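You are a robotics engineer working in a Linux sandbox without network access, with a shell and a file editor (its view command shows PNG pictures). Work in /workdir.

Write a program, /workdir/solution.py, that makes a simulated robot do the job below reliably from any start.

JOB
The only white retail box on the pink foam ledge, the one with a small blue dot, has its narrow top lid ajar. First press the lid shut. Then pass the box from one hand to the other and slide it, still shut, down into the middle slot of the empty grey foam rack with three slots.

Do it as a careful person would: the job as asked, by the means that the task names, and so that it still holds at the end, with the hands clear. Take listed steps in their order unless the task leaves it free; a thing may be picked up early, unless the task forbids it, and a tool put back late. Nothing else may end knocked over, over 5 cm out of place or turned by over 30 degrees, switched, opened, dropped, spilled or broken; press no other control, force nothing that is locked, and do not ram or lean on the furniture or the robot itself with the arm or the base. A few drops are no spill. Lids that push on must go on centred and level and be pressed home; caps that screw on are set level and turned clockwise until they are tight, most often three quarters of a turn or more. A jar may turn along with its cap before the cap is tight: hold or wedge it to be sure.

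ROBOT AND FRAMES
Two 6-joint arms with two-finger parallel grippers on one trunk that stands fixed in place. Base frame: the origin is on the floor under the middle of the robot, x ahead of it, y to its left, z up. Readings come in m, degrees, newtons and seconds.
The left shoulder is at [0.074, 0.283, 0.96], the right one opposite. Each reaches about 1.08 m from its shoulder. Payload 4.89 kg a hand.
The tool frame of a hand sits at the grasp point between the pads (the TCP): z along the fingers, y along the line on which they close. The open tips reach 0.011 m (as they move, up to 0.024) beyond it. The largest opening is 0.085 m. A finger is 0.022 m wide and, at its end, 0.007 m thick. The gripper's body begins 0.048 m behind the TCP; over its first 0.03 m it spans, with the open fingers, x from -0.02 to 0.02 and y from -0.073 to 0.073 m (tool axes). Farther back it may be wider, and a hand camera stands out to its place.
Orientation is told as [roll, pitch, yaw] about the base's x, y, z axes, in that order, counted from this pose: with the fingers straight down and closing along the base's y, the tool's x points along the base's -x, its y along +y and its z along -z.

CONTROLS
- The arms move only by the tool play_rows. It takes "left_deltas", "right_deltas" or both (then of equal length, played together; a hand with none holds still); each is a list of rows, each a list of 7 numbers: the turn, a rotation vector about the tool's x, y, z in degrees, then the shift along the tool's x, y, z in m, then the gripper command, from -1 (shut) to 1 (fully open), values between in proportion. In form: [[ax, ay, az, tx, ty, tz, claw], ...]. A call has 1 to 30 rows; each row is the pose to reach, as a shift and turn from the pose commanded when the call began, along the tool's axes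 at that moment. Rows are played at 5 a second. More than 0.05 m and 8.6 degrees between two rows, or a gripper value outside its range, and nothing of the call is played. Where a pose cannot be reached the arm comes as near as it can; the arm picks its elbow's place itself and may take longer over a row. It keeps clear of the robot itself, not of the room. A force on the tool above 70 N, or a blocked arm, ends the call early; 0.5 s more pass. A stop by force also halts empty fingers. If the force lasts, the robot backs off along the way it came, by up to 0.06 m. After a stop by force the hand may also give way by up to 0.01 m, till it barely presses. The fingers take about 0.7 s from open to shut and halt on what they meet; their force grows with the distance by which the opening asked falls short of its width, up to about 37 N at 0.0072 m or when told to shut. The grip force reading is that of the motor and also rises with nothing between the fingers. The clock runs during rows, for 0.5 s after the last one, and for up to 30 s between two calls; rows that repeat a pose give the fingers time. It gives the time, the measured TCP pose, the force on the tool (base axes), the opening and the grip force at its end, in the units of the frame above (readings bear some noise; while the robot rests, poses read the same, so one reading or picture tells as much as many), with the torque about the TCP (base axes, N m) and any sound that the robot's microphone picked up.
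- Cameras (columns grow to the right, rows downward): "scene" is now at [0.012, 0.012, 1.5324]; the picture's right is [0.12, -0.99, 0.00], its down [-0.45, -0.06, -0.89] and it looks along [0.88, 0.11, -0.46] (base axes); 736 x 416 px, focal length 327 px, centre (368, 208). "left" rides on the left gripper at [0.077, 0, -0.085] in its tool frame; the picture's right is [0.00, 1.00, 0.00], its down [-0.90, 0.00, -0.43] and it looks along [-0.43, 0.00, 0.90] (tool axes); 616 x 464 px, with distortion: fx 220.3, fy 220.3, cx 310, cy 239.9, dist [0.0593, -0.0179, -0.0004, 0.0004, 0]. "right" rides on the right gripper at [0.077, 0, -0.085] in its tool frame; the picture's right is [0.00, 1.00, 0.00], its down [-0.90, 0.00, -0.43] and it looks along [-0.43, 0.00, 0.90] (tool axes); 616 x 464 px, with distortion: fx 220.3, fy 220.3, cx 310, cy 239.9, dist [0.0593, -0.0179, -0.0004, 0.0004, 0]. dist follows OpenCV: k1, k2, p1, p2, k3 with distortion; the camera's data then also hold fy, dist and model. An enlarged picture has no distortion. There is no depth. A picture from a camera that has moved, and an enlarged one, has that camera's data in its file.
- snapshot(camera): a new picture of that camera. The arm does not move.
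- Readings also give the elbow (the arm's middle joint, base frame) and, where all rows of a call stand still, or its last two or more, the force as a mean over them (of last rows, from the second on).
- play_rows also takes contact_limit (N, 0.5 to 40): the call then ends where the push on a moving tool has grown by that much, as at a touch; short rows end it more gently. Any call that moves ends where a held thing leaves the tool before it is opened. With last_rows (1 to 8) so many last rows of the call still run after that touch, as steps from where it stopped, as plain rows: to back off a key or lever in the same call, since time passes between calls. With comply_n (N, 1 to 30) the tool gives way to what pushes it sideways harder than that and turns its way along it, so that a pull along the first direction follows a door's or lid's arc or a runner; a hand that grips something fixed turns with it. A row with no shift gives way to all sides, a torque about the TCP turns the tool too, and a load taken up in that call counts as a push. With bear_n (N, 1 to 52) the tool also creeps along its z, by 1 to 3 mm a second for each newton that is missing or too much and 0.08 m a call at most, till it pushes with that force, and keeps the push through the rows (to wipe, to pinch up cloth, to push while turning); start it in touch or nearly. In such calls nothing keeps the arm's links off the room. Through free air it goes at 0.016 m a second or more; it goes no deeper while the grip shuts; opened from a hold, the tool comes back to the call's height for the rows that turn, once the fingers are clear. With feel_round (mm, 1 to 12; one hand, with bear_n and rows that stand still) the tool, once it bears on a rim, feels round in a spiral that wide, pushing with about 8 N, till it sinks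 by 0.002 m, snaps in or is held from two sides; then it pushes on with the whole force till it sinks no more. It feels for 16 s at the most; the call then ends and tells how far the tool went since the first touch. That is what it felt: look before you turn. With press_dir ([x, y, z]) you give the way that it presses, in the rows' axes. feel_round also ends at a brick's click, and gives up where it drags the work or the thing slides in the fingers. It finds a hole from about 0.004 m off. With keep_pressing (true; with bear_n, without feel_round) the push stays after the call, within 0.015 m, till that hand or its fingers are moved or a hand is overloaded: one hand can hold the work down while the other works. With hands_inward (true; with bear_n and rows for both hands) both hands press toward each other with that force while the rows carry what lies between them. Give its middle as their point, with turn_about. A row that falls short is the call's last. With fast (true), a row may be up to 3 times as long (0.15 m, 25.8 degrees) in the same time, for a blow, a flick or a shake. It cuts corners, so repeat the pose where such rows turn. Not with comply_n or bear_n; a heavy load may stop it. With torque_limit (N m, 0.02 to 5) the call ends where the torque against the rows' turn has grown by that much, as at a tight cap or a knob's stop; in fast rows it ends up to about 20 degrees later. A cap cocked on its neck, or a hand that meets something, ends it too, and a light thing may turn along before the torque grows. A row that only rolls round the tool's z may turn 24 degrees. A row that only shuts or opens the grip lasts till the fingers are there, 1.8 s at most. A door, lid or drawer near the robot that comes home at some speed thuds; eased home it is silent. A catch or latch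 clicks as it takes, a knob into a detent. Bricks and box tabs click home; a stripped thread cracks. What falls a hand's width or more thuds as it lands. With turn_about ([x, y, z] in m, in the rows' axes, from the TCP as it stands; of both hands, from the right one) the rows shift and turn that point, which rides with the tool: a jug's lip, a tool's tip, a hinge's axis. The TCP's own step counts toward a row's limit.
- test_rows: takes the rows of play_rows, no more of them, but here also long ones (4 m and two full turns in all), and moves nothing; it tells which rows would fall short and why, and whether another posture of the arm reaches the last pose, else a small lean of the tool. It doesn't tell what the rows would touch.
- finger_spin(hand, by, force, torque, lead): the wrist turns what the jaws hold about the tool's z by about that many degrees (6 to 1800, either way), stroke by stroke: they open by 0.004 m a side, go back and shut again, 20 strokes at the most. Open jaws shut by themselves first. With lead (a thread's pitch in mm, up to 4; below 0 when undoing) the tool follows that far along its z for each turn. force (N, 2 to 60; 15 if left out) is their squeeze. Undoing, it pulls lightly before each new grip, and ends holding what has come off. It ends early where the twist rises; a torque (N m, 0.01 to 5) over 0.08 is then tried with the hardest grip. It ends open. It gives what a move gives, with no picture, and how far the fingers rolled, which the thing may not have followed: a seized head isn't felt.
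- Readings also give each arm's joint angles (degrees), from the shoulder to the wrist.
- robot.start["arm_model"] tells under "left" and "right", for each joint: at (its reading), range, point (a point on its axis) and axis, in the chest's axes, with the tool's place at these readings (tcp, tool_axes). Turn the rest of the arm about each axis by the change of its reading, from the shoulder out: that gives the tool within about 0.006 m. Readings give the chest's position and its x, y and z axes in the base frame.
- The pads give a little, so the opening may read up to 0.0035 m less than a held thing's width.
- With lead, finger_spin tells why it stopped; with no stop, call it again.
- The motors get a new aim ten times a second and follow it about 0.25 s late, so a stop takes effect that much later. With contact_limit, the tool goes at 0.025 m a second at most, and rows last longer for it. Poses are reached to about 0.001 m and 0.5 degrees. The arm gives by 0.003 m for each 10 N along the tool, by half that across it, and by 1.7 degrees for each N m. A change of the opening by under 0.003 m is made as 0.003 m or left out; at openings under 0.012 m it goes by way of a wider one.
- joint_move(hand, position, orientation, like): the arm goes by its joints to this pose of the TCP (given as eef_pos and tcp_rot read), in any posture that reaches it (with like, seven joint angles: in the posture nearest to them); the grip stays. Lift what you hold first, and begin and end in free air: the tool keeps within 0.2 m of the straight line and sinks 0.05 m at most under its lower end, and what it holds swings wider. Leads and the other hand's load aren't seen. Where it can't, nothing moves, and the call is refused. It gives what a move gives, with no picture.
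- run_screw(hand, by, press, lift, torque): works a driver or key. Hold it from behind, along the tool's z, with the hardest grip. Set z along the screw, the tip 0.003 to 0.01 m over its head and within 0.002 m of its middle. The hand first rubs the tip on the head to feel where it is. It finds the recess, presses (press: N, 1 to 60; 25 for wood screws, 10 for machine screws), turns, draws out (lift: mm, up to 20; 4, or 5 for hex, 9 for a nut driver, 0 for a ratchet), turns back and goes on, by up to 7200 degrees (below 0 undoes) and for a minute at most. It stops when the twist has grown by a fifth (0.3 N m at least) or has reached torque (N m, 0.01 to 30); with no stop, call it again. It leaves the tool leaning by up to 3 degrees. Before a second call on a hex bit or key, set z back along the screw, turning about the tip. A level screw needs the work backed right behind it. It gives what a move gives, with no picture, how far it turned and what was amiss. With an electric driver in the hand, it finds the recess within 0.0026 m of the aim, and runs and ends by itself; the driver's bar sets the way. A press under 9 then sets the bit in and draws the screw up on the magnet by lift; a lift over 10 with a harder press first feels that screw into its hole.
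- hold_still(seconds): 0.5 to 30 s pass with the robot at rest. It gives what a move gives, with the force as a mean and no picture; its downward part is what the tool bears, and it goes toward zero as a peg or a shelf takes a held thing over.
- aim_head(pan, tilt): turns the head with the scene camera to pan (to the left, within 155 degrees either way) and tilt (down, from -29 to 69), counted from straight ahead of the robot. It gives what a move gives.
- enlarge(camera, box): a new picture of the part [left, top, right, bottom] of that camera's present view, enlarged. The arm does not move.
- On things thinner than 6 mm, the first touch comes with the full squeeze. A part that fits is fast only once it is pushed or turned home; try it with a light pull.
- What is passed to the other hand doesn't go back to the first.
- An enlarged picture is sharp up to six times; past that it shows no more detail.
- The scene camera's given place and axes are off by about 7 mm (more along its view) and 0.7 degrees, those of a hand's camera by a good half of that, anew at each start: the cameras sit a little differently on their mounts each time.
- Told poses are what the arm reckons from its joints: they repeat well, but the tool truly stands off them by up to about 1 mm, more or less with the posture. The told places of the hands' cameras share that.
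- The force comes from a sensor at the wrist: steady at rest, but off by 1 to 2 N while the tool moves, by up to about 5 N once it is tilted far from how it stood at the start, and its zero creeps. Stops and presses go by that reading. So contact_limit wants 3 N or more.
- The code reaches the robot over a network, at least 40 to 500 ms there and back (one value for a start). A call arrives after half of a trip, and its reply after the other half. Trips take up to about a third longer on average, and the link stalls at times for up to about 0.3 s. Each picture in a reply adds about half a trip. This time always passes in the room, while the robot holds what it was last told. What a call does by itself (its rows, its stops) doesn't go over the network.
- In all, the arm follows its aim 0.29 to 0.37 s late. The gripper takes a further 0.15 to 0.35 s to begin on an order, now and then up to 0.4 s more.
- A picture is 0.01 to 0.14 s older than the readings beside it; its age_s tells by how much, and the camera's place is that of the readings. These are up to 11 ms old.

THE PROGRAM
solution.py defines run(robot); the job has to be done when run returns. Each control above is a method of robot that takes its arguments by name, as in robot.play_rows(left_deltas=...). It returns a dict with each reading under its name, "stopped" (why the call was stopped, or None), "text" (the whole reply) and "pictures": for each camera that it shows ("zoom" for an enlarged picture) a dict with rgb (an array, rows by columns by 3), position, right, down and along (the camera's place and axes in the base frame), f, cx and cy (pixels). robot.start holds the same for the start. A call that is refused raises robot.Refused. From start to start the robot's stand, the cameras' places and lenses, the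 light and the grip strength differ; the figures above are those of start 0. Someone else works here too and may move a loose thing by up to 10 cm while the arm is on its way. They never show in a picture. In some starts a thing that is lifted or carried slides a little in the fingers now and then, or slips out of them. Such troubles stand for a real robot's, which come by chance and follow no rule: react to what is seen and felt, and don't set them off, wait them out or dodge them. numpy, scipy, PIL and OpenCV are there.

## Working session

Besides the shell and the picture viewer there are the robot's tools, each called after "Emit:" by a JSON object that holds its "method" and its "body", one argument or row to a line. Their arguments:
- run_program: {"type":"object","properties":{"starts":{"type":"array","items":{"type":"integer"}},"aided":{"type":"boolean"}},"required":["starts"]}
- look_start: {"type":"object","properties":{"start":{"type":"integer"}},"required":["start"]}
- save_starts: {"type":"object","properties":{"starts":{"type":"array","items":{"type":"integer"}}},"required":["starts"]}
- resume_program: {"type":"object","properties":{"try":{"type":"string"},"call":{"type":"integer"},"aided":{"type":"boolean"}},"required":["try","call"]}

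Start 0 reads:
t: 0.0
left_eef_pos: [0.5674, 0.3385, 1.0285]
left_tcp_rot: [0.0, 0.0, -0.1]
left_contact_force: [0.0, 0.0, 0.0]
left_moment: [0.0, 0.0, 0.0]
left_width: 0.0852
left_gripper_force: 0.1
left_joint angles: [-6.0, 2.8, 0.0, 104.1, 106.9, 90.0, -6.0]
left_elbow: [0.082, 0.415, 1.3839]
right_eef_pos: [0.5718, -0.187, 1.0838]
right_tcp_rot: [0.0, 0.0, 0.0]
right_contact_force: [0.0, 0.0, 0.0]
right_moment: [0.0, 0.0, 0.0]
right_width: 0.0852
right_gripper_force: 0.0
right_joint angles: [10.7, 7.9, 0.0, 90.3, 98.1, 90.0, 10.7]
right_elbow: [0.1159, -0.4017, 1.3811]
chest position: [0.0001, -0.0, 0.9598]
chest axes: [[1.0, -0.0002, 0.0], [0.0002, 1.0, 0.0], [0.0, 0.0, 1.0]]
head pan, tilt: [7.0, 27.2]
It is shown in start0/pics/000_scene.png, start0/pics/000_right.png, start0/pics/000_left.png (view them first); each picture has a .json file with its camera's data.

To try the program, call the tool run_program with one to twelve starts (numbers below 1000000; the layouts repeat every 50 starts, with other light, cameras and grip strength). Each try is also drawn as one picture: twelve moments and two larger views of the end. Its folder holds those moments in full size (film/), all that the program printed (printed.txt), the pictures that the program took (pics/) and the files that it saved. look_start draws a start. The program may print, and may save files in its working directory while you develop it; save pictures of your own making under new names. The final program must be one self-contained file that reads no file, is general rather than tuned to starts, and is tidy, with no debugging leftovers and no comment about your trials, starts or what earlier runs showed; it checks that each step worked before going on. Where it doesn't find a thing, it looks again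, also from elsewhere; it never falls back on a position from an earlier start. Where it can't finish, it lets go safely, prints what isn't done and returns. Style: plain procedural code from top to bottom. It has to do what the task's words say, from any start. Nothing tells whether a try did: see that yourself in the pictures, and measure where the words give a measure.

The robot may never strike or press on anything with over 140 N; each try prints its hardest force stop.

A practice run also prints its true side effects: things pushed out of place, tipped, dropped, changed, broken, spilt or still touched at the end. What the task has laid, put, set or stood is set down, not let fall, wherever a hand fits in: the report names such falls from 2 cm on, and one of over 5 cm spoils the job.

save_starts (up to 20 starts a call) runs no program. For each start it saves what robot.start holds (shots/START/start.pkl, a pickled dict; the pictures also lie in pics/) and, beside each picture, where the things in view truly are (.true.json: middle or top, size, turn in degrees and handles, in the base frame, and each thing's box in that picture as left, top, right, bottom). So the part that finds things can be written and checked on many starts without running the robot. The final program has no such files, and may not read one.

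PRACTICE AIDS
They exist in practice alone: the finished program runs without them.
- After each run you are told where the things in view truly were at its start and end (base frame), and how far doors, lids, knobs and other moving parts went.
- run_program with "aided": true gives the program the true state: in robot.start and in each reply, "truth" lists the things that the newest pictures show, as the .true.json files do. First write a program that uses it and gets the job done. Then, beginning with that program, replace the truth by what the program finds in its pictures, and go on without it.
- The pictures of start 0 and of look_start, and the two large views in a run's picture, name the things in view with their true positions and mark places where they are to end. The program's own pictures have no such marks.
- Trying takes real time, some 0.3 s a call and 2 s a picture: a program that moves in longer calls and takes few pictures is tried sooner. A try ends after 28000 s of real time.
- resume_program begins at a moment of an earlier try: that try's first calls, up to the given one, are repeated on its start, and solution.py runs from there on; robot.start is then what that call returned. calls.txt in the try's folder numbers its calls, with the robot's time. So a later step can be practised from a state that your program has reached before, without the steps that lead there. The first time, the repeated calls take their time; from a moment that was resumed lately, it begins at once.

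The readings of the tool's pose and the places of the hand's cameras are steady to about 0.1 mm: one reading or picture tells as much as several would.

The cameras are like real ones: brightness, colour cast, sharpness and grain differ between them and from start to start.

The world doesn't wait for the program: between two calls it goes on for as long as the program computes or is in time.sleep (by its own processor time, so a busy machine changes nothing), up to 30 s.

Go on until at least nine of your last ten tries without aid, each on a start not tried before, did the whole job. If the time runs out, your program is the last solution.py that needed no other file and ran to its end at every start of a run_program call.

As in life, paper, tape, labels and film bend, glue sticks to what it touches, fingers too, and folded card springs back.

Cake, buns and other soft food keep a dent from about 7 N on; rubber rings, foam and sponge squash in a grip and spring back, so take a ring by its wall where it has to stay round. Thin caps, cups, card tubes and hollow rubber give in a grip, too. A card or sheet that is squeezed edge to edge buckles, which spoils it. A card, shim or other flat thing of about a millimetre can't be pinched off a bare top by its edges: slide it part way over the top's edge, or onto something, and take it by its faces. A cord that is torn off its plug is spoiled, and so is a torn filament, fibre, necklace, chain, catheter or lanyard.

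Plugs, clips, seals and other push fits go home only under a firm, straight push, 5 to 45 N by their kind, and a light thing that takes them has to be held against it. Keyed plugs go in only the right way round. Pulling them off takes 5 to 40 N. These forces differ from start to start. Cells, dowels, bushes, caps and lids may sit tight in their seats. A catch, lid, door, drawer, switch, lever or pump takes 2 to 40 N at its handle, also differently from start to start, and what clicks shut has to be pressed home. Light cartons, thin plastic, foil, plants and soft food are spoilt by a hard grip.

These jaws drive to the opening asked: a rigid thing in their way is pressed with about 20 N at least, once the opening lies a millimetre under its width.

```bash
cd /workdir; ls -laR . | head -50; cat start0/pics/*.json; nproc; free -g
```

```text
.:
total 16
drwxr-xr-x  4 agent agent 4096 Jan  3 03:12 .
drwxr-xr-x 22 root  root  4096 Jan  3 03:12 ..
drwxr-xr-x  2 agent agent 4096 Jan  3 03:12 pics
drwxr-xr-x  3 agent agent 4096 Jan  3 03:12 start0

./pics:
total 8
drwxr-xr-x 2 agent agent 4096 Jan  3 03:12 .
drwxr-xr-x 4 agent agent 4096 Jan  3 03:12 ..

./start0:
total 12
drwxr-xr-x 3 agent agent 4096 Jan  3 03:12 .
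drwxr-xr-x 4 agent agent 4096 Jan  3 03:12 ..
drwxr-xr-x 2 agent agent 4096 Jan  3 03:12 pics

./start0/pics:
total 1164
drwxr-xr-x 2 agent agent   4096 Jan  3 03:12 .
drwxr-xr-x 3 agent agent   4096 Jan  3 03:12 ..
-rw-r--r-- 1 agent agent    273 Jan  1  1970 000_left.json
-rw-r--r-- 1 agent agent 331398 Jan  1  1970 000_left.png
-rw-r--r-- 1 agent agent    274 Jan  1  1970 000_right.json
-rw-r--r-- 1 agent agent 442502 Jan  1  1970 000_right.png
-rw-r--r-- 1 agent agent    193 Jan  1  1970 000_scene.json
-rw-r--r-- 1 agent agent 392816 Jan  1  1970 000_scene.png
{"position": [0.4904, 0.3382, 1.1129], "right": [0.0006, 1.0, 0.0002], "down": [0.9033, -0.0006, 0.429], "along": [0.429, -0.0002, -0.9033], "f": 220.3, "cx": 310.0, "cy": 239.9, "fy": 220.3, "dist": [0.0593, -0.0179, -0.0004, 0.0004, 0], "model": "radial", "age_s": 0.106}{"position": [0.4943, -0.1868, 1.1685], "right": [-0.0008, 1.0, 0.0002], "down": [0.9031, 0.0007, 0.4296], "along": [0.4296, 0.0006, -0.9031], "f": 220.3, "cx": 310.0, "cy": 239.9, "fy": 220.3, "dist": [0.0593, -0.0179, -0.0004, 0.0004, 0], "model": "radial", "age_s": 0.09}{"position": [0.012, 0.012, 1.5324], "right": [0.1214, -0.9926, 0.0], "down": [-0.4535, -0.0555, -0.8895], "along": [0.883, 0.108, -0.4569], "f": 327.1, "cx": 368.0, "cy": 208.0, "age_s": 0.08}2
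               total        used        free      shared  buff/cache   available
Mem:               3           0           3           0           0           3
Swap:              0           0           0
```

View /workdir/start0/pics/000_scene.png

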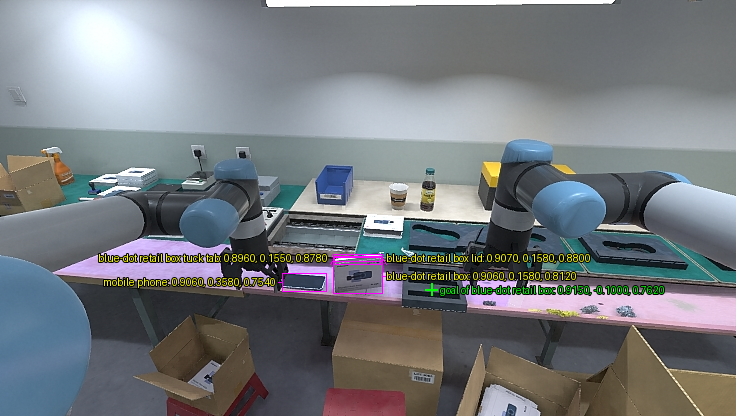

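View /workdir/start0/pics/000_right.png

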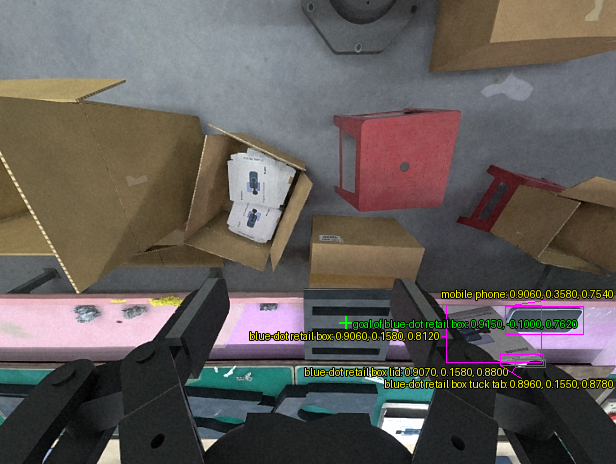

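View /workdir/start0/pics/000_left.png

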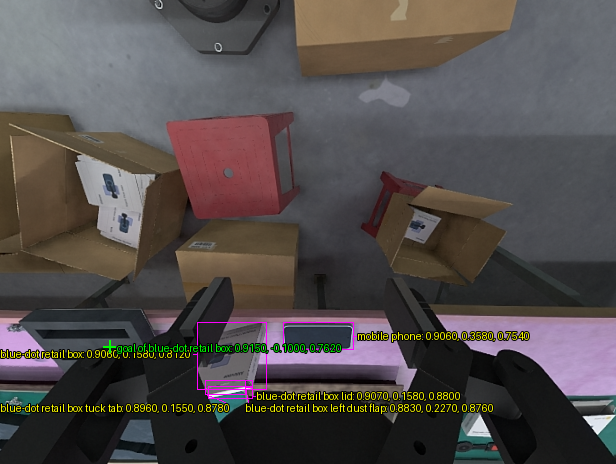

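Emit:
{"method": "save_starts", "body": {
  "starts": [0,1,2,3,4,5,6,7,8,9,10,11,12,13,14,15,16,17,18,19]
}}

```text
shots/0: start.pkl, pics/000_scene.true.json, pics/000_right.true.json, pics/000_left.true.json
shots/1: start.pkl, pics/000_scene.true.json, pics/000_right.true.json, pics/000_left.true.json
shots/2: start.pkl, pics/000_scene.true.json, pics/000_right.true.json, pics/000_left.true.json
shots/3: start.pkl, pics/000_scene.true.json, pics/000_right.true.json, pics/000_left.true.json
shots/4: start.pkl, pics/000_scene.true.json, pics/000_right.true.json, pics/000_left.true.json
shots/5: start.pkl, pics/000_scene.true.json, pics/000_right.true.json, pics/000_left.true.json
shots/6: start.pkl, pics/000_scene.true.json, pics/000_right.true.json, pics/000_left.true.json
shots/7: start.pkl, pics/000_scene.true.json, pics/000_right.true.json, pics/000_left.true.json
shots/8: start.pkl, pics/000_scene.true.json, pics/000_right.true.json, pics/000_left.true.json
shots/9: start.pkl, pics/000_scene.true.json, pics/000_right.true.json, pics/000_left.true.json
shots/10: start.pkl, pics/000_scene.true.json, pics/000_right.true.json, pics/000_left.true.json
shots/11: start.pkl, pics/000_scene.true.json, pics/000_right.true.json, pics/000_left.true.json
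shots/12: start.pkl, pics/000_scene.true.json, pics/000_right.true.json, pics/000_left.true.json
shots/13: start.pkl, pics/000_scene.true.json, pics/000_right.true.json, pics/000_left.true.json
shots/14: start.pkl, pics/000_scene.true.json, pics/000_right.true.json, pics/000_left.true.json
shots/15: start.pkl, pics/000_scene.true.json, pics/000_right.true.json, pics/000_left.true.json
shots/16: start.pkl, pics/000_scene.true.json, pics/000_right.true.json, pics/000_left.true.json
shots/17: start.pkl, pics/000_scene.true.json, pics/000_right.true.json, pics/000_left.true.json
shots/18: start.pkl, pics/000_scene.true.json, pics/000_right.true.json, pics/000_left.true.json
shots/19: start.pkl, pics/000_scene.true.json, pics/000_right.true.json, pics/000_left.true.json
```

Emit:
{"method": "look_start", "body": {
  "start": 1
}}

```text
t: 0.0
left_eef_pos: [0.4749, 0.3677, 1.0547]
left_tcp_rot: [0.0, 0.1, 0.1]
left_contact_force: [0.0, 0.0, 0.0]
left_moment: [0.0, 0.0, 0.0]
left_width: 0.0851
left_gripper_force: 0.0
left_joint angles: [-11.5, -11.9, 0.0, 113.5, 101.6, 90.0, -11.4]
left_elbow: [-0.025, 0.3961, 1.3761]
right_eef_pos: [0.5411, -0.1446, 1.0921]
right_tcp_rot: [0.0, 0.0, 0.0]
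right_contact_force: [0.0, 0.0, 0.0]
right_moment: [0.0, 0.0, 0.0]
right_width: 0.0851
right_gripper_force: 0.1
right_joint angles: [15.8, 6.6, 0.0, 90.4, 97.0, 90.0, 15.8]
right_elbow: [0.105, -0.4001, 1.382]
chest position: [-0.0001, -0.0003, 0.96]
chest axes: [[1.0, -0.0002, 0.0], [0.0002, 1.0, 0.0], [0.0, 0.0, 1.0]]
head pan, tilt: [6.1, 42.5]
pictures: runs/002_start1/pics/000_scene.png, runs/002_start1/pics/000_right.png, runs/002_start1/pics/000_left.png
```

```bash
cd /workdir; cat shots/0/pics/000_scene.true.json; echo; python3 -c "
import pickle
d=pickle.load(open('shots/0/start.pkl','rb'))
for k,v in d.items():
    if k=='pictures':
        for c,p in v.items(): print(c,{a:(b.shape if hasattr(b,'shape') else b) for a,b in p.items()})
    else: print(k,':',v)
"; python3 -V; python3 -c "import cv2,scipy,numpy;print(cv2.__version__,scipy.__version__,numpy.__version__)"; pip list 2>/dev/null
```

```text
{"time_s": 0.0, "things": [{"name": "blue-dot retail box lid", "centre": [0.907, 0.158, 0.88], "handles": [[0.901, 0.156, 0.883]], "moves": "turns", "axis": [-0.31, 0.95, 0.0], "pivot": [0.917, 0.161, 0.876], "now": 23.3, "shut_open": [0.0, 110.0], "box": [333, 254, 382, 261]}, {"name": "blue-dot retail box", "centre": [0.906, 0.158, 0.812], "size": [0.165, 0.025, 0.125], "yaw": -72.0, "tilt": 0, "foot_top_z": [0.75, 0.875], "box": [333, 257, 382, 293]}, {"name": "middle rack slot", "top": [0.915, -0.1, 0.762], "size": [0.167, 0.027], "yaw": -90.0}, {"name": "blue-dot retail box left dust flap", "centre": [0.883, 0.227, 0.876], "handles": [[0.884, 0.22, 0.879]], "moves": "turns", "axis": [-0.95, -0.31, 0.0], "pivot": [0.88, 0.236, 0.874], "now": 13.4, "shut_open": [0.0, 90.0]}, {"name": "blue-dot retail box tuck tab", "centre": [0.896, 0.155, 0.878], "handles": [[0.896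, 0.155, 0.875]], "moves": "turns", "axis": [0.31, -0.95, 0.0], "pivot": [0.898, 0.155, 0.884], "now": 103.0, "shut_open": [90.0, 22.0], "box": [334, 256, 381, 264]}, {"name": "mobile phone", "centre": [0.906, 0.358, 0.754], "size": [0.156, 0.075, 0.009], "yaw": -89.0, "tilt": 0, "foot_top_z": [0.75, 0.759], "box": [282, 273, 326, 291]}]}
stopped : None
text : t: 0.0
left_eef_pos: [0.5674, 0.3385, 1.0285]
left_tcp_rot: [0.0, 0.0, -0.1]
left_contact_force: [0.0, 0.0, 0.0]
left_moment: [0.0, 0.0, 0.0]
left_width: 0.0852
left_gripper_force: 0.1
left_joint angles: [-6.0, 2.8, 0.0, 104.1, 106.9, 90.0, -6.0]
left_elbow: [0.082, 0.415, 1.3839]
right_eef_pos: [0.5718, -0.187, 1.0838]
right_tcp_rot: [0.0, 0.0, 0.0]
right_contact_force: [0.0, 0.0, 0.0]
right_moment: [0.0, 0.0, 0.0]
right_width: 0.0852
right_gripper_force: 0.0
right_joint angles: [10.7, 7.9, 0.0, 90.3, 98.1, 90.0, 10.7]
right_elbow: [0.1159, -0.4017, 1.3811]
chest position: [0.0001, -0.0, 0.9598]
chest axes: [[1.0, -0.0002, 0.0], [0.0002, 1.0, 0.0], [0.0, 0.0, 1.0]]
head pan, tilt: [7.0, 27.2]
t : 0.0
left_eef_pos : [0.5674, 0.3385, 1.0285]
left_tcp_rot : [0.0, 0.0, -0.1]
left_contact_force : [0.0, 0.0, 0.0]
left_moment : [0.0, 0.0, 0.0]
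left_width : 0.0852
left_gripper_force : 0.1
left_joint angles : [-6.0, 2.8, 0.0, 104.1, 106.9, 90.0, -6.0]
left_elbow : [0.082, 0.415, 1.3839]
right_eef_pos : [0.5718, -0.187, 1.0838]
right_tcp_rot : [0.0, 0.0, 0.0]
right_contact_force : [0.0, 0.0, 0.0]
right_moment : [0.0, 0.0, 0.0]
right_width : 0.0852
right_gripper_force : 0.0
right_joint angles : [10.7, 7.9, 0.0, 90.3, 98.1, 90.0, 10.7]
right_elbow : [0.1159, -0.4017, 1.3811]
chest position : [0.0001, -0.0, 0.9598]
chest axes : [[1.0, -0.0002, 0.0], [0.0002, 1.0, 0.0], [0.0, 0.0, 1.0]]
head pan, tilt : [7.0, 27.2]
scene {'position': (3,), 'right': (3,), 'down': (3,), 'along': (3,), 'f': 327.1, 'cx': 368.0, 'cy': 208.0, 'age_s': 0.08, 'rgb': (416, 736, 3)}
right {'position': (3,), 'right': (3,), 'down': (3,), 'along': (3,), 'f': 220.3, 'cx': 310.0, 'cy': 239.9, 'fy': 220.3, 'dist': (5,), 'model': 'radial', 'age_s': 0.09, 'rgb': (464, 616, 3)}
left {'position': (3,), 'right': (3,), 'down': (3,), 'along': (3,), 'f': 220.3, 'cx': 310.0, 'cy': 239.9, 'fy': 220.3, 'dist': (5,), 'model': 'radial', 'age_s': 0.106, 'rgb': (464, 616, 3)}
arm_model : {'left': {'at': [-5.98, 2.82, 0.0, 104.08, 106.88, 90.0, -6.04], 'range': [[-170.0, 170.0], [-95.0, 112.0], [0.0, 0.0], [2.0, 164.0], [-66.0, 273.0], [-170.0, 170.0], [-175.0, 175.0]], 'point': [[0.06, 0.42, 0.0], [0.0744, 0.2827, 0.0], [0.0744, 0.2827, 0.0], [0.0815, 0.4152, 0.4245], [0.4545, 0.4543, 0.3106], [0.4678, 0.328, 0.3106], [0.5672, 0.3384, 0.2106]], 'axis': [[0.0, 0.0, -1.0], [-0.1042, 0.9946, 0.0], [0.0, 0.0, 0.0], [-0.1042, 0.9946, 0.0], [0.1042, -0.9946, 0.0], [0.9946, 0.1042, -0.0003], [0.0003, 0.0, 1.0]], 'slides': [False, False, False, False, False, False, False], 'tcp': [0.5672, 0.3384, 0.0685], 'tool_axes': [[-1.0, 0.0011, 0.0003], [0.0011, 1.0, 0.0], [-0.0003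, 0.0, -1.0]]}, 'right': {'at': [10.71, 7.85, 0.0, 90.26, 98.14, 90.0, 10.71], 'range': [[-170.0, 170.0], [-95.0, 112.0], [0.0, 0.0], [2.0, 164.0], [-66.0, 273.0], [-170.0, 170.0], [-175.0, 175.0]], 'point': [[0.06, -0.42, 0.0], [0.0344, -0.2844, 0.0], [0.0344, -0.2844, 0.0], [0.1157, -0.4023, 0.421], [0.4971, -0.3302, 0.3657], [0.4735, -0.2054, 0.3657], [0.5718, -0.1868, 0.2658]], 'axis': [[0.0, 0.0, 1.0], [-0.1859, 0.9826, 0.0], [0.0, 0.0, 0.0], [-0.1859, 0.9826, 0.0], [0.1859, -0.9826, 0.0], [-0.9826, -0.1859, -0.0005], [0.0005, 0.0002, -1.0]], 'slides': [False, False, False, False, False, False, False], 'tcp': [0.5718, -0.1868, 0.1237], 'tool_axes': [[-1.0, 0.0, -0.0005], [0.0, 1.0, 0.0002], [0.0005, 0.0002, -1.0]]}}
Python 3.13.15
4.12.0 1.16.1 2.3.5
```

View /workdir/runs/002_start1/pics/000_scene.png

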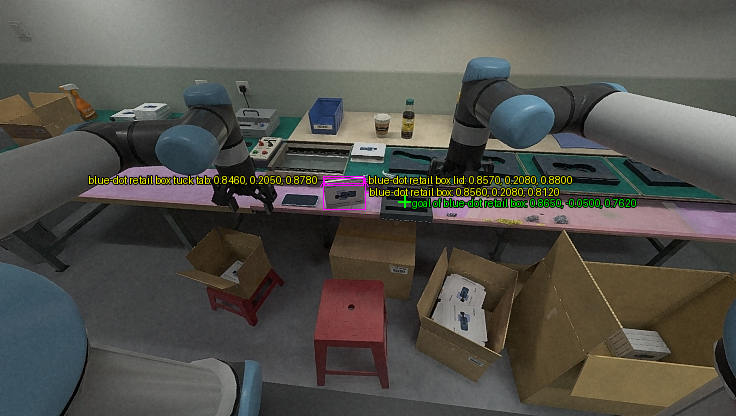

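Emit:
{"method": "save_starts", "body": {
  "starts": [20,21,22,23,24,25,26,27,28,29]
}}

```text
shots/20: start.pkl, pics/000_scene.true.json, pics/000_right.true.json, pics/000_left.true.json
shots/21: start.pkl, pics/000_scene.true.json, pics/000_right.true.json, pics/000_left.true.json
shots/22: start.pkl, pics/000_scene.true.json, pics/000_right.true.json, pics/000_left.true.json
shots/23: start.pkl, pics/000_scene.true.json, pics/000_right.true.json, pics/000_left.true.json
shots/24: start.pkl, pics/000_scene.true.json, pics/000_right.true.json, pics/000_left.true.json
shots/25: start.pkl, pics/000_scene.true.json, pics/000_right.true.json, pics/000_left.true.json
shots/26: start.pkl, pics/000_scene.true.json, pics/000_right.true.json, pics/000_left.true.json
shots/27: start.pkl, pics/000_scene.true.json, pics/000_right.true.json, pics/000_left.true.json
shots/28: start.pkl, pics/000_scene.true.json, pics/000_right.true.json, pics/000_left.true.json
shots/29: start.pkl, pics/000_scene.true.json, pics/000_right.true.json, pics/000_left.true.json
```

```bash
cd /workdir; cat > tab.py <<'E'
import json,pickle,glob,os
for s in sorted(int(x) for x in os.listdir('shots')):
    T={}
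    for c in ('scene','left','right'):
        for t in json.load(open(f'shots/{s}/pics/000_{c}.true.json'))['things']: T.setdefault(t['name'],t)
    d=pickle.load(open(f'shots/{s}/start.pkl','rb'))
    b=T['blue-dot retail box'];l=T['blue-dot retail box lid'];r=T['middle rack slot'];p=T.get('mobile phone',{})
    print(s,b['centre'],b['size'],b['yaw'],'lid',l['now'],l['axis'][:2],T.get('blue-dot retail box tuck tab',{}).get('now'),'| slot',r['top'],r['size'],r['yaw'],'| ph',p.get('centre'),p.get('yaw'),d['head pan, tilt'],d['pictures']['scene']['f'],d['pictures']['left']['f'], [n for n in T if 'retail' not in n and n not in('mobile phone','middle rack slot')])
E
python3 tab.py
```

```text
0 [0.906, 0.158, 0.812] [0.165, 0.025, 0.125] -72.0 lid 23.3 [-0.31, 0.95] 103.0 | slot [0.915, -0.1, 0.762] [0.167, 0.027] -90.0 | ph [0.906, 0.358, 0.754] -89.0 [7.0, 27.2] 327.1 220.3 []
1 [0.856, 0.208, 0.812] [0.165, 0.025, 0.125] -72.0 lid 23.3 [-0.31, 0.95] 103.0 | slot [0.865, -0.05, 0.762] [0.167, 0.027] -90.0 | ph None None [6.1, 42.5] 268.7 220.3 []
2 [0.806, 0.158, 0.812] [0.165, 0.025, 0.125] -72.0 lid 23.3 [-0.31, 0.95] 103.0 | slot [0.815, -0.1, 0.762] [0.167, 0.027] -90.0 | ph [0.806, 0.358, 0.754] -89.0 [-6.5, 41.1] 264.3 220.3 ['grey tape ball', 'foam box rack', 'yellow film scrap']
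3 [0.856, 0.158, 0.812] [0.165, 0.025, 0.125] -72.0 lid 23.3 [-0.31, 0.95] 103.0 | slot [0.865, -0.1, 0.762] [0.167, 0.027] -90.0 | ph None None [1.3, 49.3] 318.4 220.3 ['grey tape ball', 'yellow film scrap', 'foam box rack']
4 [0.906, 0.158, 0.812] [0.165, 0.025, 0.125] -72.0 lid 23.3 [-0.31, 0.95] 103.0 | slot [0.915, -0.1, 0.762] [0.167, 0.027] -90.0 | ph [0.906, 0.358, 0.754] -89.0 [-6.0, 44.0] 256.5 220.3 []
5 [0.856, 0.208, 0.812] [0.165, 0.025, 0.125] -72.0 lid 23.3 [-0.31, 0.95] 103.0 | slot [0.865, -0.05, 0.762] [0.167, 0.027] -90.0 | ph [0.856, 0.408, 0.754] -89.0 [-2.6, 45.2] 341.8 220.3 ['grey tape ball', 'foam box rack', 'yellow film scrap']
6 [0.806, 0.158, 0.812] [0.165, 0.025, 0.125] -72.0 lid 23.3 [-0.31, 0.95] 103.0 | slot [0.815, -0.1, 0.762] [0.167, 0.027] -90.0 | ph [0.806, 0.358, 0.754] -89.0 [-18.0, 45.9] 272.3 220.3 ['foam box rack', 'grey tape ball', 'yellow film scrap', 'backing strip hank']
7 [0.856, 0.158, 0.812] [0.165, 0.025, 0.125] -72.0 lid 23.3 [-0.31, 0.95] 103.0 | slot [0.865, -0.1, 0.762] [0.167, 0.027] -90.0 | ph [0.856, 0.358, 0.754] -89.0 [9.1, 31.8] 283.1 220.3 ['foam box rack', 'grey tape ball', 'yellow film scrap']
8 [0.906, 0.158, 0.812] [0.165, 0.025, 0.125] -72.0 lid 23.3 [-0.31, 0.95] 103.0 | slot [0.915, -0.1, 0.762] [0.167, 0.027] -90.0 | ph None None [11.1, 24.0] 253.7 220.3 ['grey tape ball', 'foam box rack', 'yellow film scrap']
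9 [0.856, 0.208, 0.812] [0.165, 0.025, 0.125] -72.0 lid 23.3 [-0.31, 0.95] 103.0 | slot [0.865, -0.05, 0.762] [0.167, 0.027] -90.0 | ph None None [25.5, 42.1] 286.3 220.3 []
10 [0.806, 0.158, 0.812] [0.165, 0.025, 0.125] -72.0 lid 23.3 [-0.31, 0.95] 103.0 | slot [0.815, -0.1, 0.762] [0.167, 0.027] -90.0 | ph [0.806, 0.358, 0.754] -89.0 [17.4, 41.5] 333.5 220.3 ['foam box rack', 'grey tape ball', 'yellow film scrap', 'backing strip hank', 'white backing scrap']
11 [0.856, 0.158, 0.812] [0.165, 0.025, 0.125] -72.0 lid 23.3 [-0.31, 0.95] 103.0 | slot [0.865, -0.1, 0.762] [0.167, 0.027] -90.0 | ph None None [10.3, 32.9] 320.4 220.3 ['foam box rack', 'grey tape ball']
12 [0.906, 0.158, 0.812] [0.165, 0.025, 0.125] -72.0 lid 23.3 [-0.31, 0.95] 103.0 | slot [0.915, -0.1, 0.762] [0.167, 0.027] -90.0 | ph [0.906, 0.358, 0.754] -89.0 [-6.3, 40.1] 252.3 220.3 []
13 [0.856, 0.208, 0.812] [0.165, 0.025, 0.125] -72.0 lid 23.3 [-0.31, 0.95] 103.0 | slot [0.865, -0.05, 0.762] [0.167, 0.027] -90.0 | ph [0.856, 0.408, 0.754] -89.0 [-6.3, 50.1] 288.8 220.3 ['grey tape ball']
14 [0.806, 0.158, 0.812] [0.165, 0.025, 0.125] -72.0 lid 23.3 [-0.31, 0.95] 103.0 | slot [0.815, -0.1, 0.762] [0.167, 0.027] -90.0 | ph [0.806, 0.358, 0.754] -89.0 [7.6, 37.1] 321.2 220.3 ['grey tape ball', 'foam box rack']
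15 [0.856, 0.158, 0.812] [0.165, 0.025, 0.125] -72.0 lid 23.3 [-0.31, 0.95] 103.0 | slot [0.865, -0.1, 0.762] [0.167, 0.027] -90.0 | ph [0.856, 0.358, 0.754] -89.0 [12.7, 36.5] 329.7 220.3 ['grey tape ball', 'yellow film scrap', 'foam box rack', 'white backing scrap']
16 [0.906, 0.158, 0.812] [0.165, 0.025, 0.125] -72.0 lid 23.3 [-0.31, 0.95] 103.0 | slot [0.915, -0.1, 0.762] [0.167, 0.027] -90.0 | ph None None [12.8, 41.9] 273.9 220.3 []
17 [0.856, 0.208, 0.812] [0.165, 0.025, 0.125] -72.0 lid 23.3 [-0.31, 0.95] 103.0 | slot [0.865, -0.05, 0.762] [0.167, 0.027] -90.0 | ph None None [15.4, 43.7] 307.7 220.3 ['grey tape ball', 'foam box rack']
18 [0.806, 0.158, 0.812] [0.165, 0.025, 0.125] -72.0 lid 23.3 [-0.31, 0.95] 103.0 | slot [0.815, -0.1, 0.762] [0.167, 0.027] -90.0 | ph [0.806, 0.358, 0.754] -89.0 [15.5, 46.6] 249.5 220.3 ['foam box rack', 'grey tape ball', 'yellow film scrap', 'backing strip hank']
19 [0.856, 0.158, 0.812] [0.165, 0.025, 0.125] -72.0 lid 23.3 [-0.31, 0.95] 103.0 | slot [0.865, -0.1, 0.762] [0.167, 0.027] -90.0 | ph [0.856, 0.358, 0.754] -89.0 [-6.7, 50.6] 259.8 220.3 []
20 [0.906, 0.158, 0.812] [0.165, 0.025, 0.125] -72.0 lid 23.3 [-0.31, 0.95] 103.0 | slot [0.915, -0.1, 0.762] [0.167, 0.027] -90.0 | ph [0.906, 0.358, 0.754] -89.0 [14.3, 32.1] 275.8 220.3 []
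21 [0.856, 0.208, 0.812] [0.165, 0.025, 0.125] -72.0 lid 23.3 [-0.31, 0.95] 103.0 | slot [0.865, -0.05, 0.762] [0.167, 0.027] -90.0 | ph [0.856, 0.408, 0.754] -89.0 [9.4, 49.2] 328.0 220.3 ['grey tape ball']
22 [0.806, 0.158, 0.812] [0.165, 0.025, 0.125] -72.0 lid 23.3 [-0.31, 0.95] 103.0 | slot [0.815, -0.1, 0.762] [0.167, 0.027] -90.0 | ph [0.806, 0.358, 0.754] -89.0 [19.1, 41.7] 324.1 220.3 ['foam box rack', 'grey tape ball']
23 [0.856, 0.158, 0.812] [0.165, 0.025, 0.125] -72.0 lid 23.3 [-0.31, 0.95] 103.0 | slot [0.865, -0.1, 0.762] [0.167, 0.027] -90.0 | ph [0.856, 0.358, 0.754] -89.0 [-8.2, 41.3] 284.6 220.3 []
24 [0.906, 0.158, 0.812] [0.165, 0.025, 0.125] -72.0 lid 23.3 [-0.31, 0.95] None | slot [0.915, -0.1, 0.762] [0.167, 0.027] -90.0 | ph None None [-8.2, 42.3] 268.8 220.3 []
25 [0.856, 0.208, 0.812] [0.165, 0.025, 0.125] -72.0 lid 23.3 [-0.31, 0.95] 103.0 | slot [0.865, -0.05, 0.762] [0.167, 0.027] -90.0 | ph None None [-5.5, 31.6] 328.9 220.3 []
26 [0.806, 0.158, 0.812] [0.165, 0.025, 0.125] -72.0 lid 23.3 [-0.31, 0.95] 103.0 | slot [0.815, -0.1, 0.762] [0.167, 0.027] -90.0 | ph [0.806, 0.358, 0.754] -89.0 [23.0, 42.3] 268.7 220.3 ['foam box rack', 'grey tape ball']
27 [0.856, 0.158, 0.812] [0.165, 0.025, 0.125] -72.0 lid 23.3 [-0.31, 0.95] 103.0 | slot [0.865, -0.1, 0.762] [0.167, 0.027] -90.0 | ph [0.856, 0.358, 0.754] -89.0 [5.8, 41.6] 266.0 220.3 []
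28 [0.856, 0.208, 0.812] [0.165, 0.025, 0.125] -72.0 lid 23.3 [-0.31, 0.95] 103.0 | slot [0.865, -0.05, 0.762] [0.167, 0.027] -90.0 | ph [0.856, 0.408, 0.754] -89.0 [-2.5, 32.9] 307.1 220.3 ['foam box rack', 'grey tape ball']
29 [0.806, 0.158, 0.812] [0.165, 0.025, 0.125] -72.0 lid 23.3 [-0.31, 0.95] 103.0 | slot [0.815, -0.1, 0.762] [0.167, 0.027] -90.0 | ph [0.806, 0.358, 0.754] -89.0 [10.2, 46.3] 334.4 220.3 ['grey tape ball', 'foam box rack']
```

```bash
cd /workdir; cat > solution.py <<'E'
import numpy as np, cv2, json
from scipy.spatial.transform import Rotation as Rot
R0=np.diag([-1.,1,-1])
def rot(rpy): return Rot.from_euler('xyz',rpy,degrees=True).as_matrix()@R0
def run(robot):
    s=robot.start
    T={t['name']:t for t in s['truth']} if isinstance(s['truth'],list) else s['truth']
    print(s['truth'])
    r=robot.aim_head(pan=3,tilt=40)
    print(r['text'], list(r['pictures']))
    r=robot.snapshot(camera='scene')
    print(r['text'])
    p=r['pictures']['scene']
    def px(p,X):
        d=np.array(X)-p['position']; return np.array([p['cx']+p['f']*(d@p['right'])/(d@p['along']),p['cy']+p['f']*(d@p['down'])/(d@p['along'])])
    for X,h in (([0.906,0.158,0.812],45),([0.915,-0.1,0.78],45),([0.915,0.05,0.78],130)):
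        u=px(p,X)
        r=robot.enlarge(camera='scene',box=[int(u[0]-h),int(u[1]-h*0.6),int(u[0]+h),int(u[1]+h*0.6)])
        print(r['text'],{k:(v.shape if hasattr(v,'shape') else v) for k,v in r['pictures']['zoom'].items()})
    r=robot.joint_move(hand='left',position=[0.86,0.16,1.0],orientation=[0,0,0]); print(r['text'])
    r=robot.snapshot(camera='left')
    r=robot.enlarge(camera='left',box=[200,160,420,340]); print(r['text'])
    r=robot.joint_move(hand='left',position=[0.78,0.13,0.90],orientation=[0,-40,15]); print(r['text'])
    r=robot.snapshot(camera='left')
    r=robot.enlarge(camera='left',box=[160,120,460,340]); print(r['text'])
    r=robot.joint_move(hand='left',position=[0.7,0.4,1.0],orientation=[0,0,0]); print(r['text'])
    r=robot.joint_move(hand='right',position=[0.88,-0.1,0.92],orientation=[0,0,0]); print(r['text'])
    r=robot.snapshot(camera='right')
    r=robot.enlarge(camera='right',box=[160,120,460,340]); print(r['text'])
    r=robot.play_rows(right_deltas=[[0,0,0,0,0,-0.03,1]]); print(r['text'],list(r['pictures']))
E
```

```text
(no output)
```

Emit:
{"method": "run_program", "body": {
  "starts": [0],
  "aided": true
}}

```text
start 0: the program ran to its end; ended at 13 s after 16 calls; force stops 0; side effects: none; picture: runs/004_start0/film.png
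truly, at the start (base frame, m): blue-dot retail box lid middle [0.907, 0.158, 0.88], turned to 23.3 degrees (shut 0.0, open 110.0); blue-dot retail box middle [0.906, 0.158, 0.812], turned -72.0 degrees; middle rack slot top [0.915, -0.1, 0.762], turned -90.0 degrees; blue-dot retail box left dust flap middle [0.883, 0.227, 0.876], turned to 13.4 degrees (shut 0.0, open 90.0); blue-dot retail box tuck tab middle [0.896, 0.155, 0.878], turned to 103.0 degrees (shut 90.0, open 22.0); mobile phone middle [0.906, 0.358, 0.754], turned -89.0 degrees
truly, at the end (base frame, m): blue-dot retail box lid middle [0.907, 0.158, 0.88], turned to 23.3 degrees (shut 0.0, open 110.0); blue-dot retail box middle [0.906, 0.158, 0.812], turned -72.0 degrees; middle rack slot top [0.915, -0.1, 0.762], turned -90.0 degrees; foam box rack middle [0.916, -0.1, 0.775], turned -90.0 degrees; blue-dot retail box right dust flap middle [0.928, 0.089, 0.876], turned to 13.4 degrees (shut 0.0, open 90.0); backing strip hank middle [1.069, -0.018, 0.801], turned -90.0 degrees; blue-dot retail box tuck tab middle [0.896, 0.155, 0.878], turned to 103.0 degrees (shut 90.0, open 22.0); grey tape ball middle [0.878, -0.289, 0.755], turned -90.0 degrees; mobile phone middle [0.906, 0.358, 0.754], turned -89.0 degrees; first foam jig middle [1.186, -0.176, 0.812], turned -90.0 degrees; white backing scrap middle [1.064, -0.358, 0.8], turned -90.0 degrees; first green pallet middle [1.181, -0.017, 0.794], slid to -0.0 (shut 0.0, open 0.343); pink-dot retail box left dust flap middle [1.187, 0.014, 0.809], turned to 80.0 degrees (shut 0.0, open 90.0); white backing scrap middle [1.046, -0.392, 0.799], turned -90.0 degrees; yellow film scrap middle [0.852, -0.425, 0.765], turned -90.0 degrees; pink-dot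 retail box tuck tab middle [1.168, 0.094, 0.802], turned to 16.0 degrees (shut 90.0, open 22.0)
truly, parts that move: blue-dot retail box lid turns from 0 (shut) to 110 (open) degrees: 23.3 at the start, 23.3 to 23.3 on the way, 23.3 at the end; blue-dot retail box left dust flap turns from 0 (shut) to 90 (open) degrees: 13.4 at the start, 13.4 to 13.4 on the way, 13.4 at the end; blue-dot retail box tuck tab turns from 90 (shut) to 22 (open) degrees: 103 at the start, 103 to 103 on the way, 103 at the end; pink-dot retail box tuck tab turns from 90 (shut) to 22 (open) degrees: 16 at the start, 16 to 16 on the way, 16 at the end; pink-dot retail box lid turns from 0 (shut) to 110 (open) degrees: 84.4 at the start, 84.4 to 84.4 on the way, 84.4 at the end; first green pallet slides from 0 (shut) to 343 (open) mm: -0 at the start, -0 to -0 on the way, -0 at the end; pink-dot retail box left dust flap turns from 0 (shut) to 90 (open) degrees: 80 at the start, 80 to 80 on the way, 80 at the end; blue-dot retail box right dust flap turns from 0 (shut) to 90 (open) degrees: 13.4 at the start, 13.4 to 13.4 on the way, 13.4 at the end
.0, 90.3, 98.1, 90.0, 10.7]
right_elbow: [0.1159, -0.4017, 1.3811]
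chest position: [-0.0, -0.0, 0.9598]
chest axes: [[1.0, 0.0, 0.0], [0.0, 1.0, 0.0], [0.0, 0.0, 1.0]]
head pan, tilt: [3.0, 39.9]
2.10 times; it has an f, cx and cy of its own
t: 9.6
left_eef_pos: [0.7002, 0.4004, 0.9999]
left_tcp_rot: [-0.2, 0.0, -0.1]
left_contact_force: [-0.8, -0.5, 0.4]
left_moment: [0.07, -0.13, 0.02]
left_width: 0.0852
left_gripper_force: 0.0
left_joint angles: [-10.4, 20.9, 0.0, 86.2, 107.0, 89.8, -10.5]
left_elbow: [0.2101, 0.4408, 1.357]
right_eef_pos: [0.5718, -0.1866, 1.0839]
right_tcp_rot: [0.0, 0.0, 0.0]
right_contact_force: [-0.4, 0.5, -0.2]
right_moment: [-0.08, -0.05, 0.0]
right_width: 0.0852
right_gripper_force: 0.0
right_joint angles: [10.7, 7.9, 0.0, 90.2, 98.1, 90.0, 10.7]
right_elbow: [0.1159, -0.4017, 1.3811]
chest position: [0.0001, -0.0, 0.9598]
chest axes: [[1.0, 0.0001, 0.0], [-0.0001, 1.0, 0.0], [0.0, 0.0, 1.0]]
head pan, tilt: [3.0, 39.9]
t: 11.8
left_eef_pos: [0.7002, 0.4007, 1.0]
left_tcp_rot: [-0.1, 0.0, -0.1]
left_contact_force: [0.0, -0.4, 0.0]
left_moment: [0.05, -0.01, 0.01]
left_width: 0.0852
left_gripper_force: 0.0
left_joint angles: [-10.4, 20.9, 0.0, 86.2, 107.0, 89.9, -10.5]
left_elbow: [0.21, 0.44, 1.3569]
right_eef_pos: [0.8799, -0.1, 0.9199]
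right_tcp_rot: [0.0, 0.1, 0.0]
right_contact_force: [0.6, -0.3, 0.3]
right_moment: [0.03, 0.07, 0.01]
right_width: 0.0852
right_gripper_force: 0.0
right_joint angles: [12.6, 62.9, 0.0, 25.9, 88.7, 90.0, 12.6]
right_elbow: [0.4281, -0.331, 1.154]
chest position: [0.0002, -0.0, 0.9598]
chest axes: [[1.0, 0.0001, 0.0], [-0.0001, 1.0, 0.0], [0.0, 0.0, 1.0]]
head pan, tilt: [3.0, 39.9]
2.10 times; it has an f, cx and cy of its own
t: 13.1
left_eef_pos: [0.7003, 0.4004, 0.9999]
left_tcp_rot: [-0.1, 0.0, -0.1]
left_contact_force: [0.0, -0.4, 0.2]
left_moment: [0.06, 0.0, 0.02]
left_width: 0.0852
left_gripper_force: 0.0
left_joint angles: [-10.4, 20.9, 0.0, 86.2, 107.0, 89.9, -10.5]
left_elbow: [0.21, 0.44, 1.3569]
right_eef_pos: [0.8797, -0.0999, 0.9492]
right_tcp_rot: [0.0, 0.0, 0.0]
right_contact_force: [-0.1, 0.0, 0.7]
right_moment: [-0.01, -0.02, -0.01]
right_width: 0.0852
right_gripper_force: 0.1
right_joint angles: [12.6, 63.3, 0.0, 20.9, 84.2, 90.0, 12.6]
right_elbow: [0.4289, -0.3308, 1.151]
right joints allow a turn about the tool's z of: [160.0, -180.0]
chest position: [0.0002, -0.0, 0.9598]
chest axes: [[1.0, 0.0, -0.0001], [0.0, 1.0, 0.0], [0.0001, 0.0, 1.0]]
head pan, tilt: [3.0, 39.9] []
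```

```bash
cd /workdir/runs/004_start0; ls -R . | head -60; cat calls.txt; head -c 3500 printed.txt; grep -n "times;" -A1 printed.txt | cut -c1-500
```

```text
.:
calls.txt
film
film.png
pics
printed.txt
solution.py

./film:
00_0s.png
01_0s.png
02_1s.png
03_1s.png
04_1s.png
05_7s.png
06_7s.png
07_13s.png
08_13s.png
09_13s.png
10_13s.png
11_13s.png

./pics:
000_left.json
000_left.png
000_right.json
000_right.png
000_scene.json
000_scene.png
002_scene.json
002_scene.png
003_zoom.json
003_zoom.png
004_zoom.json
004_zoom.png
005_zoom.json
005_zoom.png
007_left.json
007_left.png
008_zoom.json
008_zoom.png
011_left.json
011_left.png
012_zoom.json
012_zoom.png
015_right.json
015_right.png
016_zoom.json
016_zoom.png
1 1.2 s aim_head
2 1.3 s snapshot
3 1.5 s enlarge
4 1.6 s enlarge
5 1.8 s enlarge
6 4.3 s joint_move
7 4.4 s snapshot
8 4.5 s enlarge
9 7.1 s joint_move
10 7.2 s snapshot
11 7.4 s enlarge
12 9.6 s joint_move
13 11.8 s joint_move
14 11.9 s snapshot
15 12.1 s enlarge
16 13.1 s play_rows
[{'name': 'blue-dot retail box lid', 'centre': [0.907, 0.158, 0.88], 'handles': [[0.901, 0.156, 0.883]], 'moves': 'turns', 'axis': [-0.31, 0.95, 0.0], 'pivot': [0.917, 0.161, 0.876], 'now': 23.3, 'shut_open': [0.0, 110.0]}, {'name': 'blue-dot retail box', 'centre': [0.906, 0.158, 0.812], 'size': [0.165, 0.025, 0.125], 'yaw': -72.0, 'tilt': 0, 'foot_top_z': [0.75, 0.875]}, {'name': 'middle rack slot', 'top': [0.915, -0.1, 0.762], 'size': [0.167, 0.027], 'yaw': -90.0}, {'name': 'blue-dot retail box left dust flap', 'centre': [0.883, 0.227, 0.876], 'handles': [[0.884, 0.22, 0.879]], 'moves': 'turns', 'axis': [-0.95, -0.31, 0.0], 'pivot': [0.88, 0.236, 0.874], 'now': 13.4, 'shut_open': [0.0, 90.0]}, {'name': 'blue-dot retail box tuck tab', 'centre': [0.896, 0.155, 0.878], 'handles': [[0.896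, 0.155, 0.875]], 'moves': 'turns', 'axis': [0.31, -0.95, 0.0], 'pivot': [0.898, 0.155, 0.884], 'now': 103.0, 'shut_open': [90.0, 22.0]}, {'name': 'mobile phone', 'centre': [0.906, 0.358, 0.754], 'size': [0.156, 0.075, 0.009], 'yaw': -89.0, 'tilt': 0, 'foot_top_z': [0.75, 0.759]}]
t: 1.2
left_eef_pos: [0.5674, 0.3386, 1.0285]
left_tcp_rot: [0.0, 0.0, -0.1]
left_contact_force: [0.1, 0.2, -0.2]
left_moment: [-0.03, 0.02, 0.0]
left_width: 0.0852
left_gripper_force: 0.2
left_joint angles: [-6.0, 2.8, 0.0, 104.1, 106.9, 90.0, -6.0]
left_elbow: [0.0809, 0.4151, 1.3841]
right_eef_pos: [0.5718, -0.1869, 1.0838]
right_tcp_rot: [0.0, 0.0, 0.0]
right_contact_force: [0.1, 0.2, 0.0]
right_moment: [-0.02, 0.01, 0.0]
right_width: 0.0852
right_gripper_force: 0.1
right_joint angles: [10.7, 7.9, 0.0, 90.3, 98.1, 90.0, 10.7]
right_elbow: [0.1159, -0.4017, 1.3811]
chest position: [0.0001, -0.0, 0.9598]
chest axes: [[1.0, 0.0, 0.0], [0.0, 1.0, 0.0], [0.0, 0.0, 1.0]]
head pan, tilt: [3.0, 39.9] []
taken
7.70 times; it has an f, cx and cy of its own {'position': (3,), 'right': (3,), 'down': (3,), 'along': (3,), 'f': 2520.3, 'cx': 606.8, 'cy': 308.1, 'age_s': 0.102, 'rgb': (416, 736, 3)}
7.70 times; it has an f, cx and cy of its own {'position': (3,), 'right': (3,), 'down': (3,), 'along': (3,), 'f': 2520.3, 'cx': 44.4, 'cy': 254.2, 'age_s': 0.085, 'rgb': (416, 736, 3)}
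2.67 times; it has an f, cx and cy of its own {'position': (3,), 'right': (3,), 'down': (3,), 'along': (3,), 'f': 872.4, 'cx': 368.0, 'cy': 226.7, 'age_s': 0.102, 'rgb': (416, 736, 3)}
t: 4.3
left_eef_pos: [0.86, 0.1593, 1.0001]
left_tcp_rot: [0.0, 0.0, -0.1]
left_contact_force: [-0.1, -0.3, -0.6]
left_moment: [0.05, -0.03, 0.01]
left_width: 0.0852
left_gripper_force: 0.0
left_joint angles: [8.9, 53.1, 0.0, 32.9, 86.0, 90.0, 8.8]
left_elbow: [0.395, 0.3609, 1.2149]
right_eef_pos: [0.5718, -0.1872, 1.0839]
right_tcp_rot: [0.0, 0.0, 0.0]
right_contact_force: [-0.2, 0.1, 0.0]
right_moment: [-0.01, -0.02, -0.01]
right_width: 0.0852
right_gripper_force: 0.0
right_joint angles: [10.7, 7.8, 0.0, 90.3, 98.1, 90.0, 10.7]
right_elbow: [0.1159, -0.4017, 1.3811]
chest position: [0.0001, -0.0, 0.9598]
chest axes: [[1.0, -0.0001, 0.0], [0.0001, 1.0, 0.0], [0.0, 0.0, 1.0]]
head pan, tilt: [3.0, 39.9]
2.59 times; it has an f, cx and cy of its own
t: 7.1
left_eef_pos: [0.7802, 0.1301, 0.9006]
left_tcp_rot: [-0.1, -40.2, 15.2]
left_contact_force: [1.3, -0.4, 0.3]
left_moment: [-0.03, 0.21, 0.04]
left_width: 0.0852
left_gripper_force: 0.1
left_joint angles: [18.4, 39.4, 0.0, 92.2, 166.9, 110.8, 26.8]
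left_elbow: [0.314, 0.328, 1.2881]
right_eef_pos: [0.5717, -0.187, 1.0838]
right_tcp_rot: [0.0, 0.0, 0.0]
right_contact_force: [-0.2, 23:7.70 times; it has an f, cx and cy of its own {'position': (3,), 'right': (3,), 'down': (3,), 'along': (3,), 'f': 2520.3, 'cx': 606.8, 'cy': 308.1, 'age_s': 0.102, 'rgb': (416, 736, 3)}
24:7.70 times; it has an f, cx and cy of its own {'position': (3,), 'right': (3,), 'down': (3,), 'along': (3,), 'f': 2520.3, 'cx': 44.4, 'cy': 254.2, 'age_s': 0.085, 'rgb': (416, 736, 3)}
25:2.67 times; it has an f, cx and cy of its own {'position': (3,), 'right': (3,), 'down': (3,), 'along': (3,), 'f': 872.4, 'cx': 368.0, 'cy': 226.7, 'age_s': 0.102, 'rgb': (416, 736, 3)}
26-t: 4.3
--
46:2.59 times; it has an f, cx and cy of its own
47-t: 7.1
--
67:2.10 times; it has an f, cx and cy of its own
68-t: 9.6
--
108:2.10 times; it has an f, cx and cy of its own
109-t: 13.1
```

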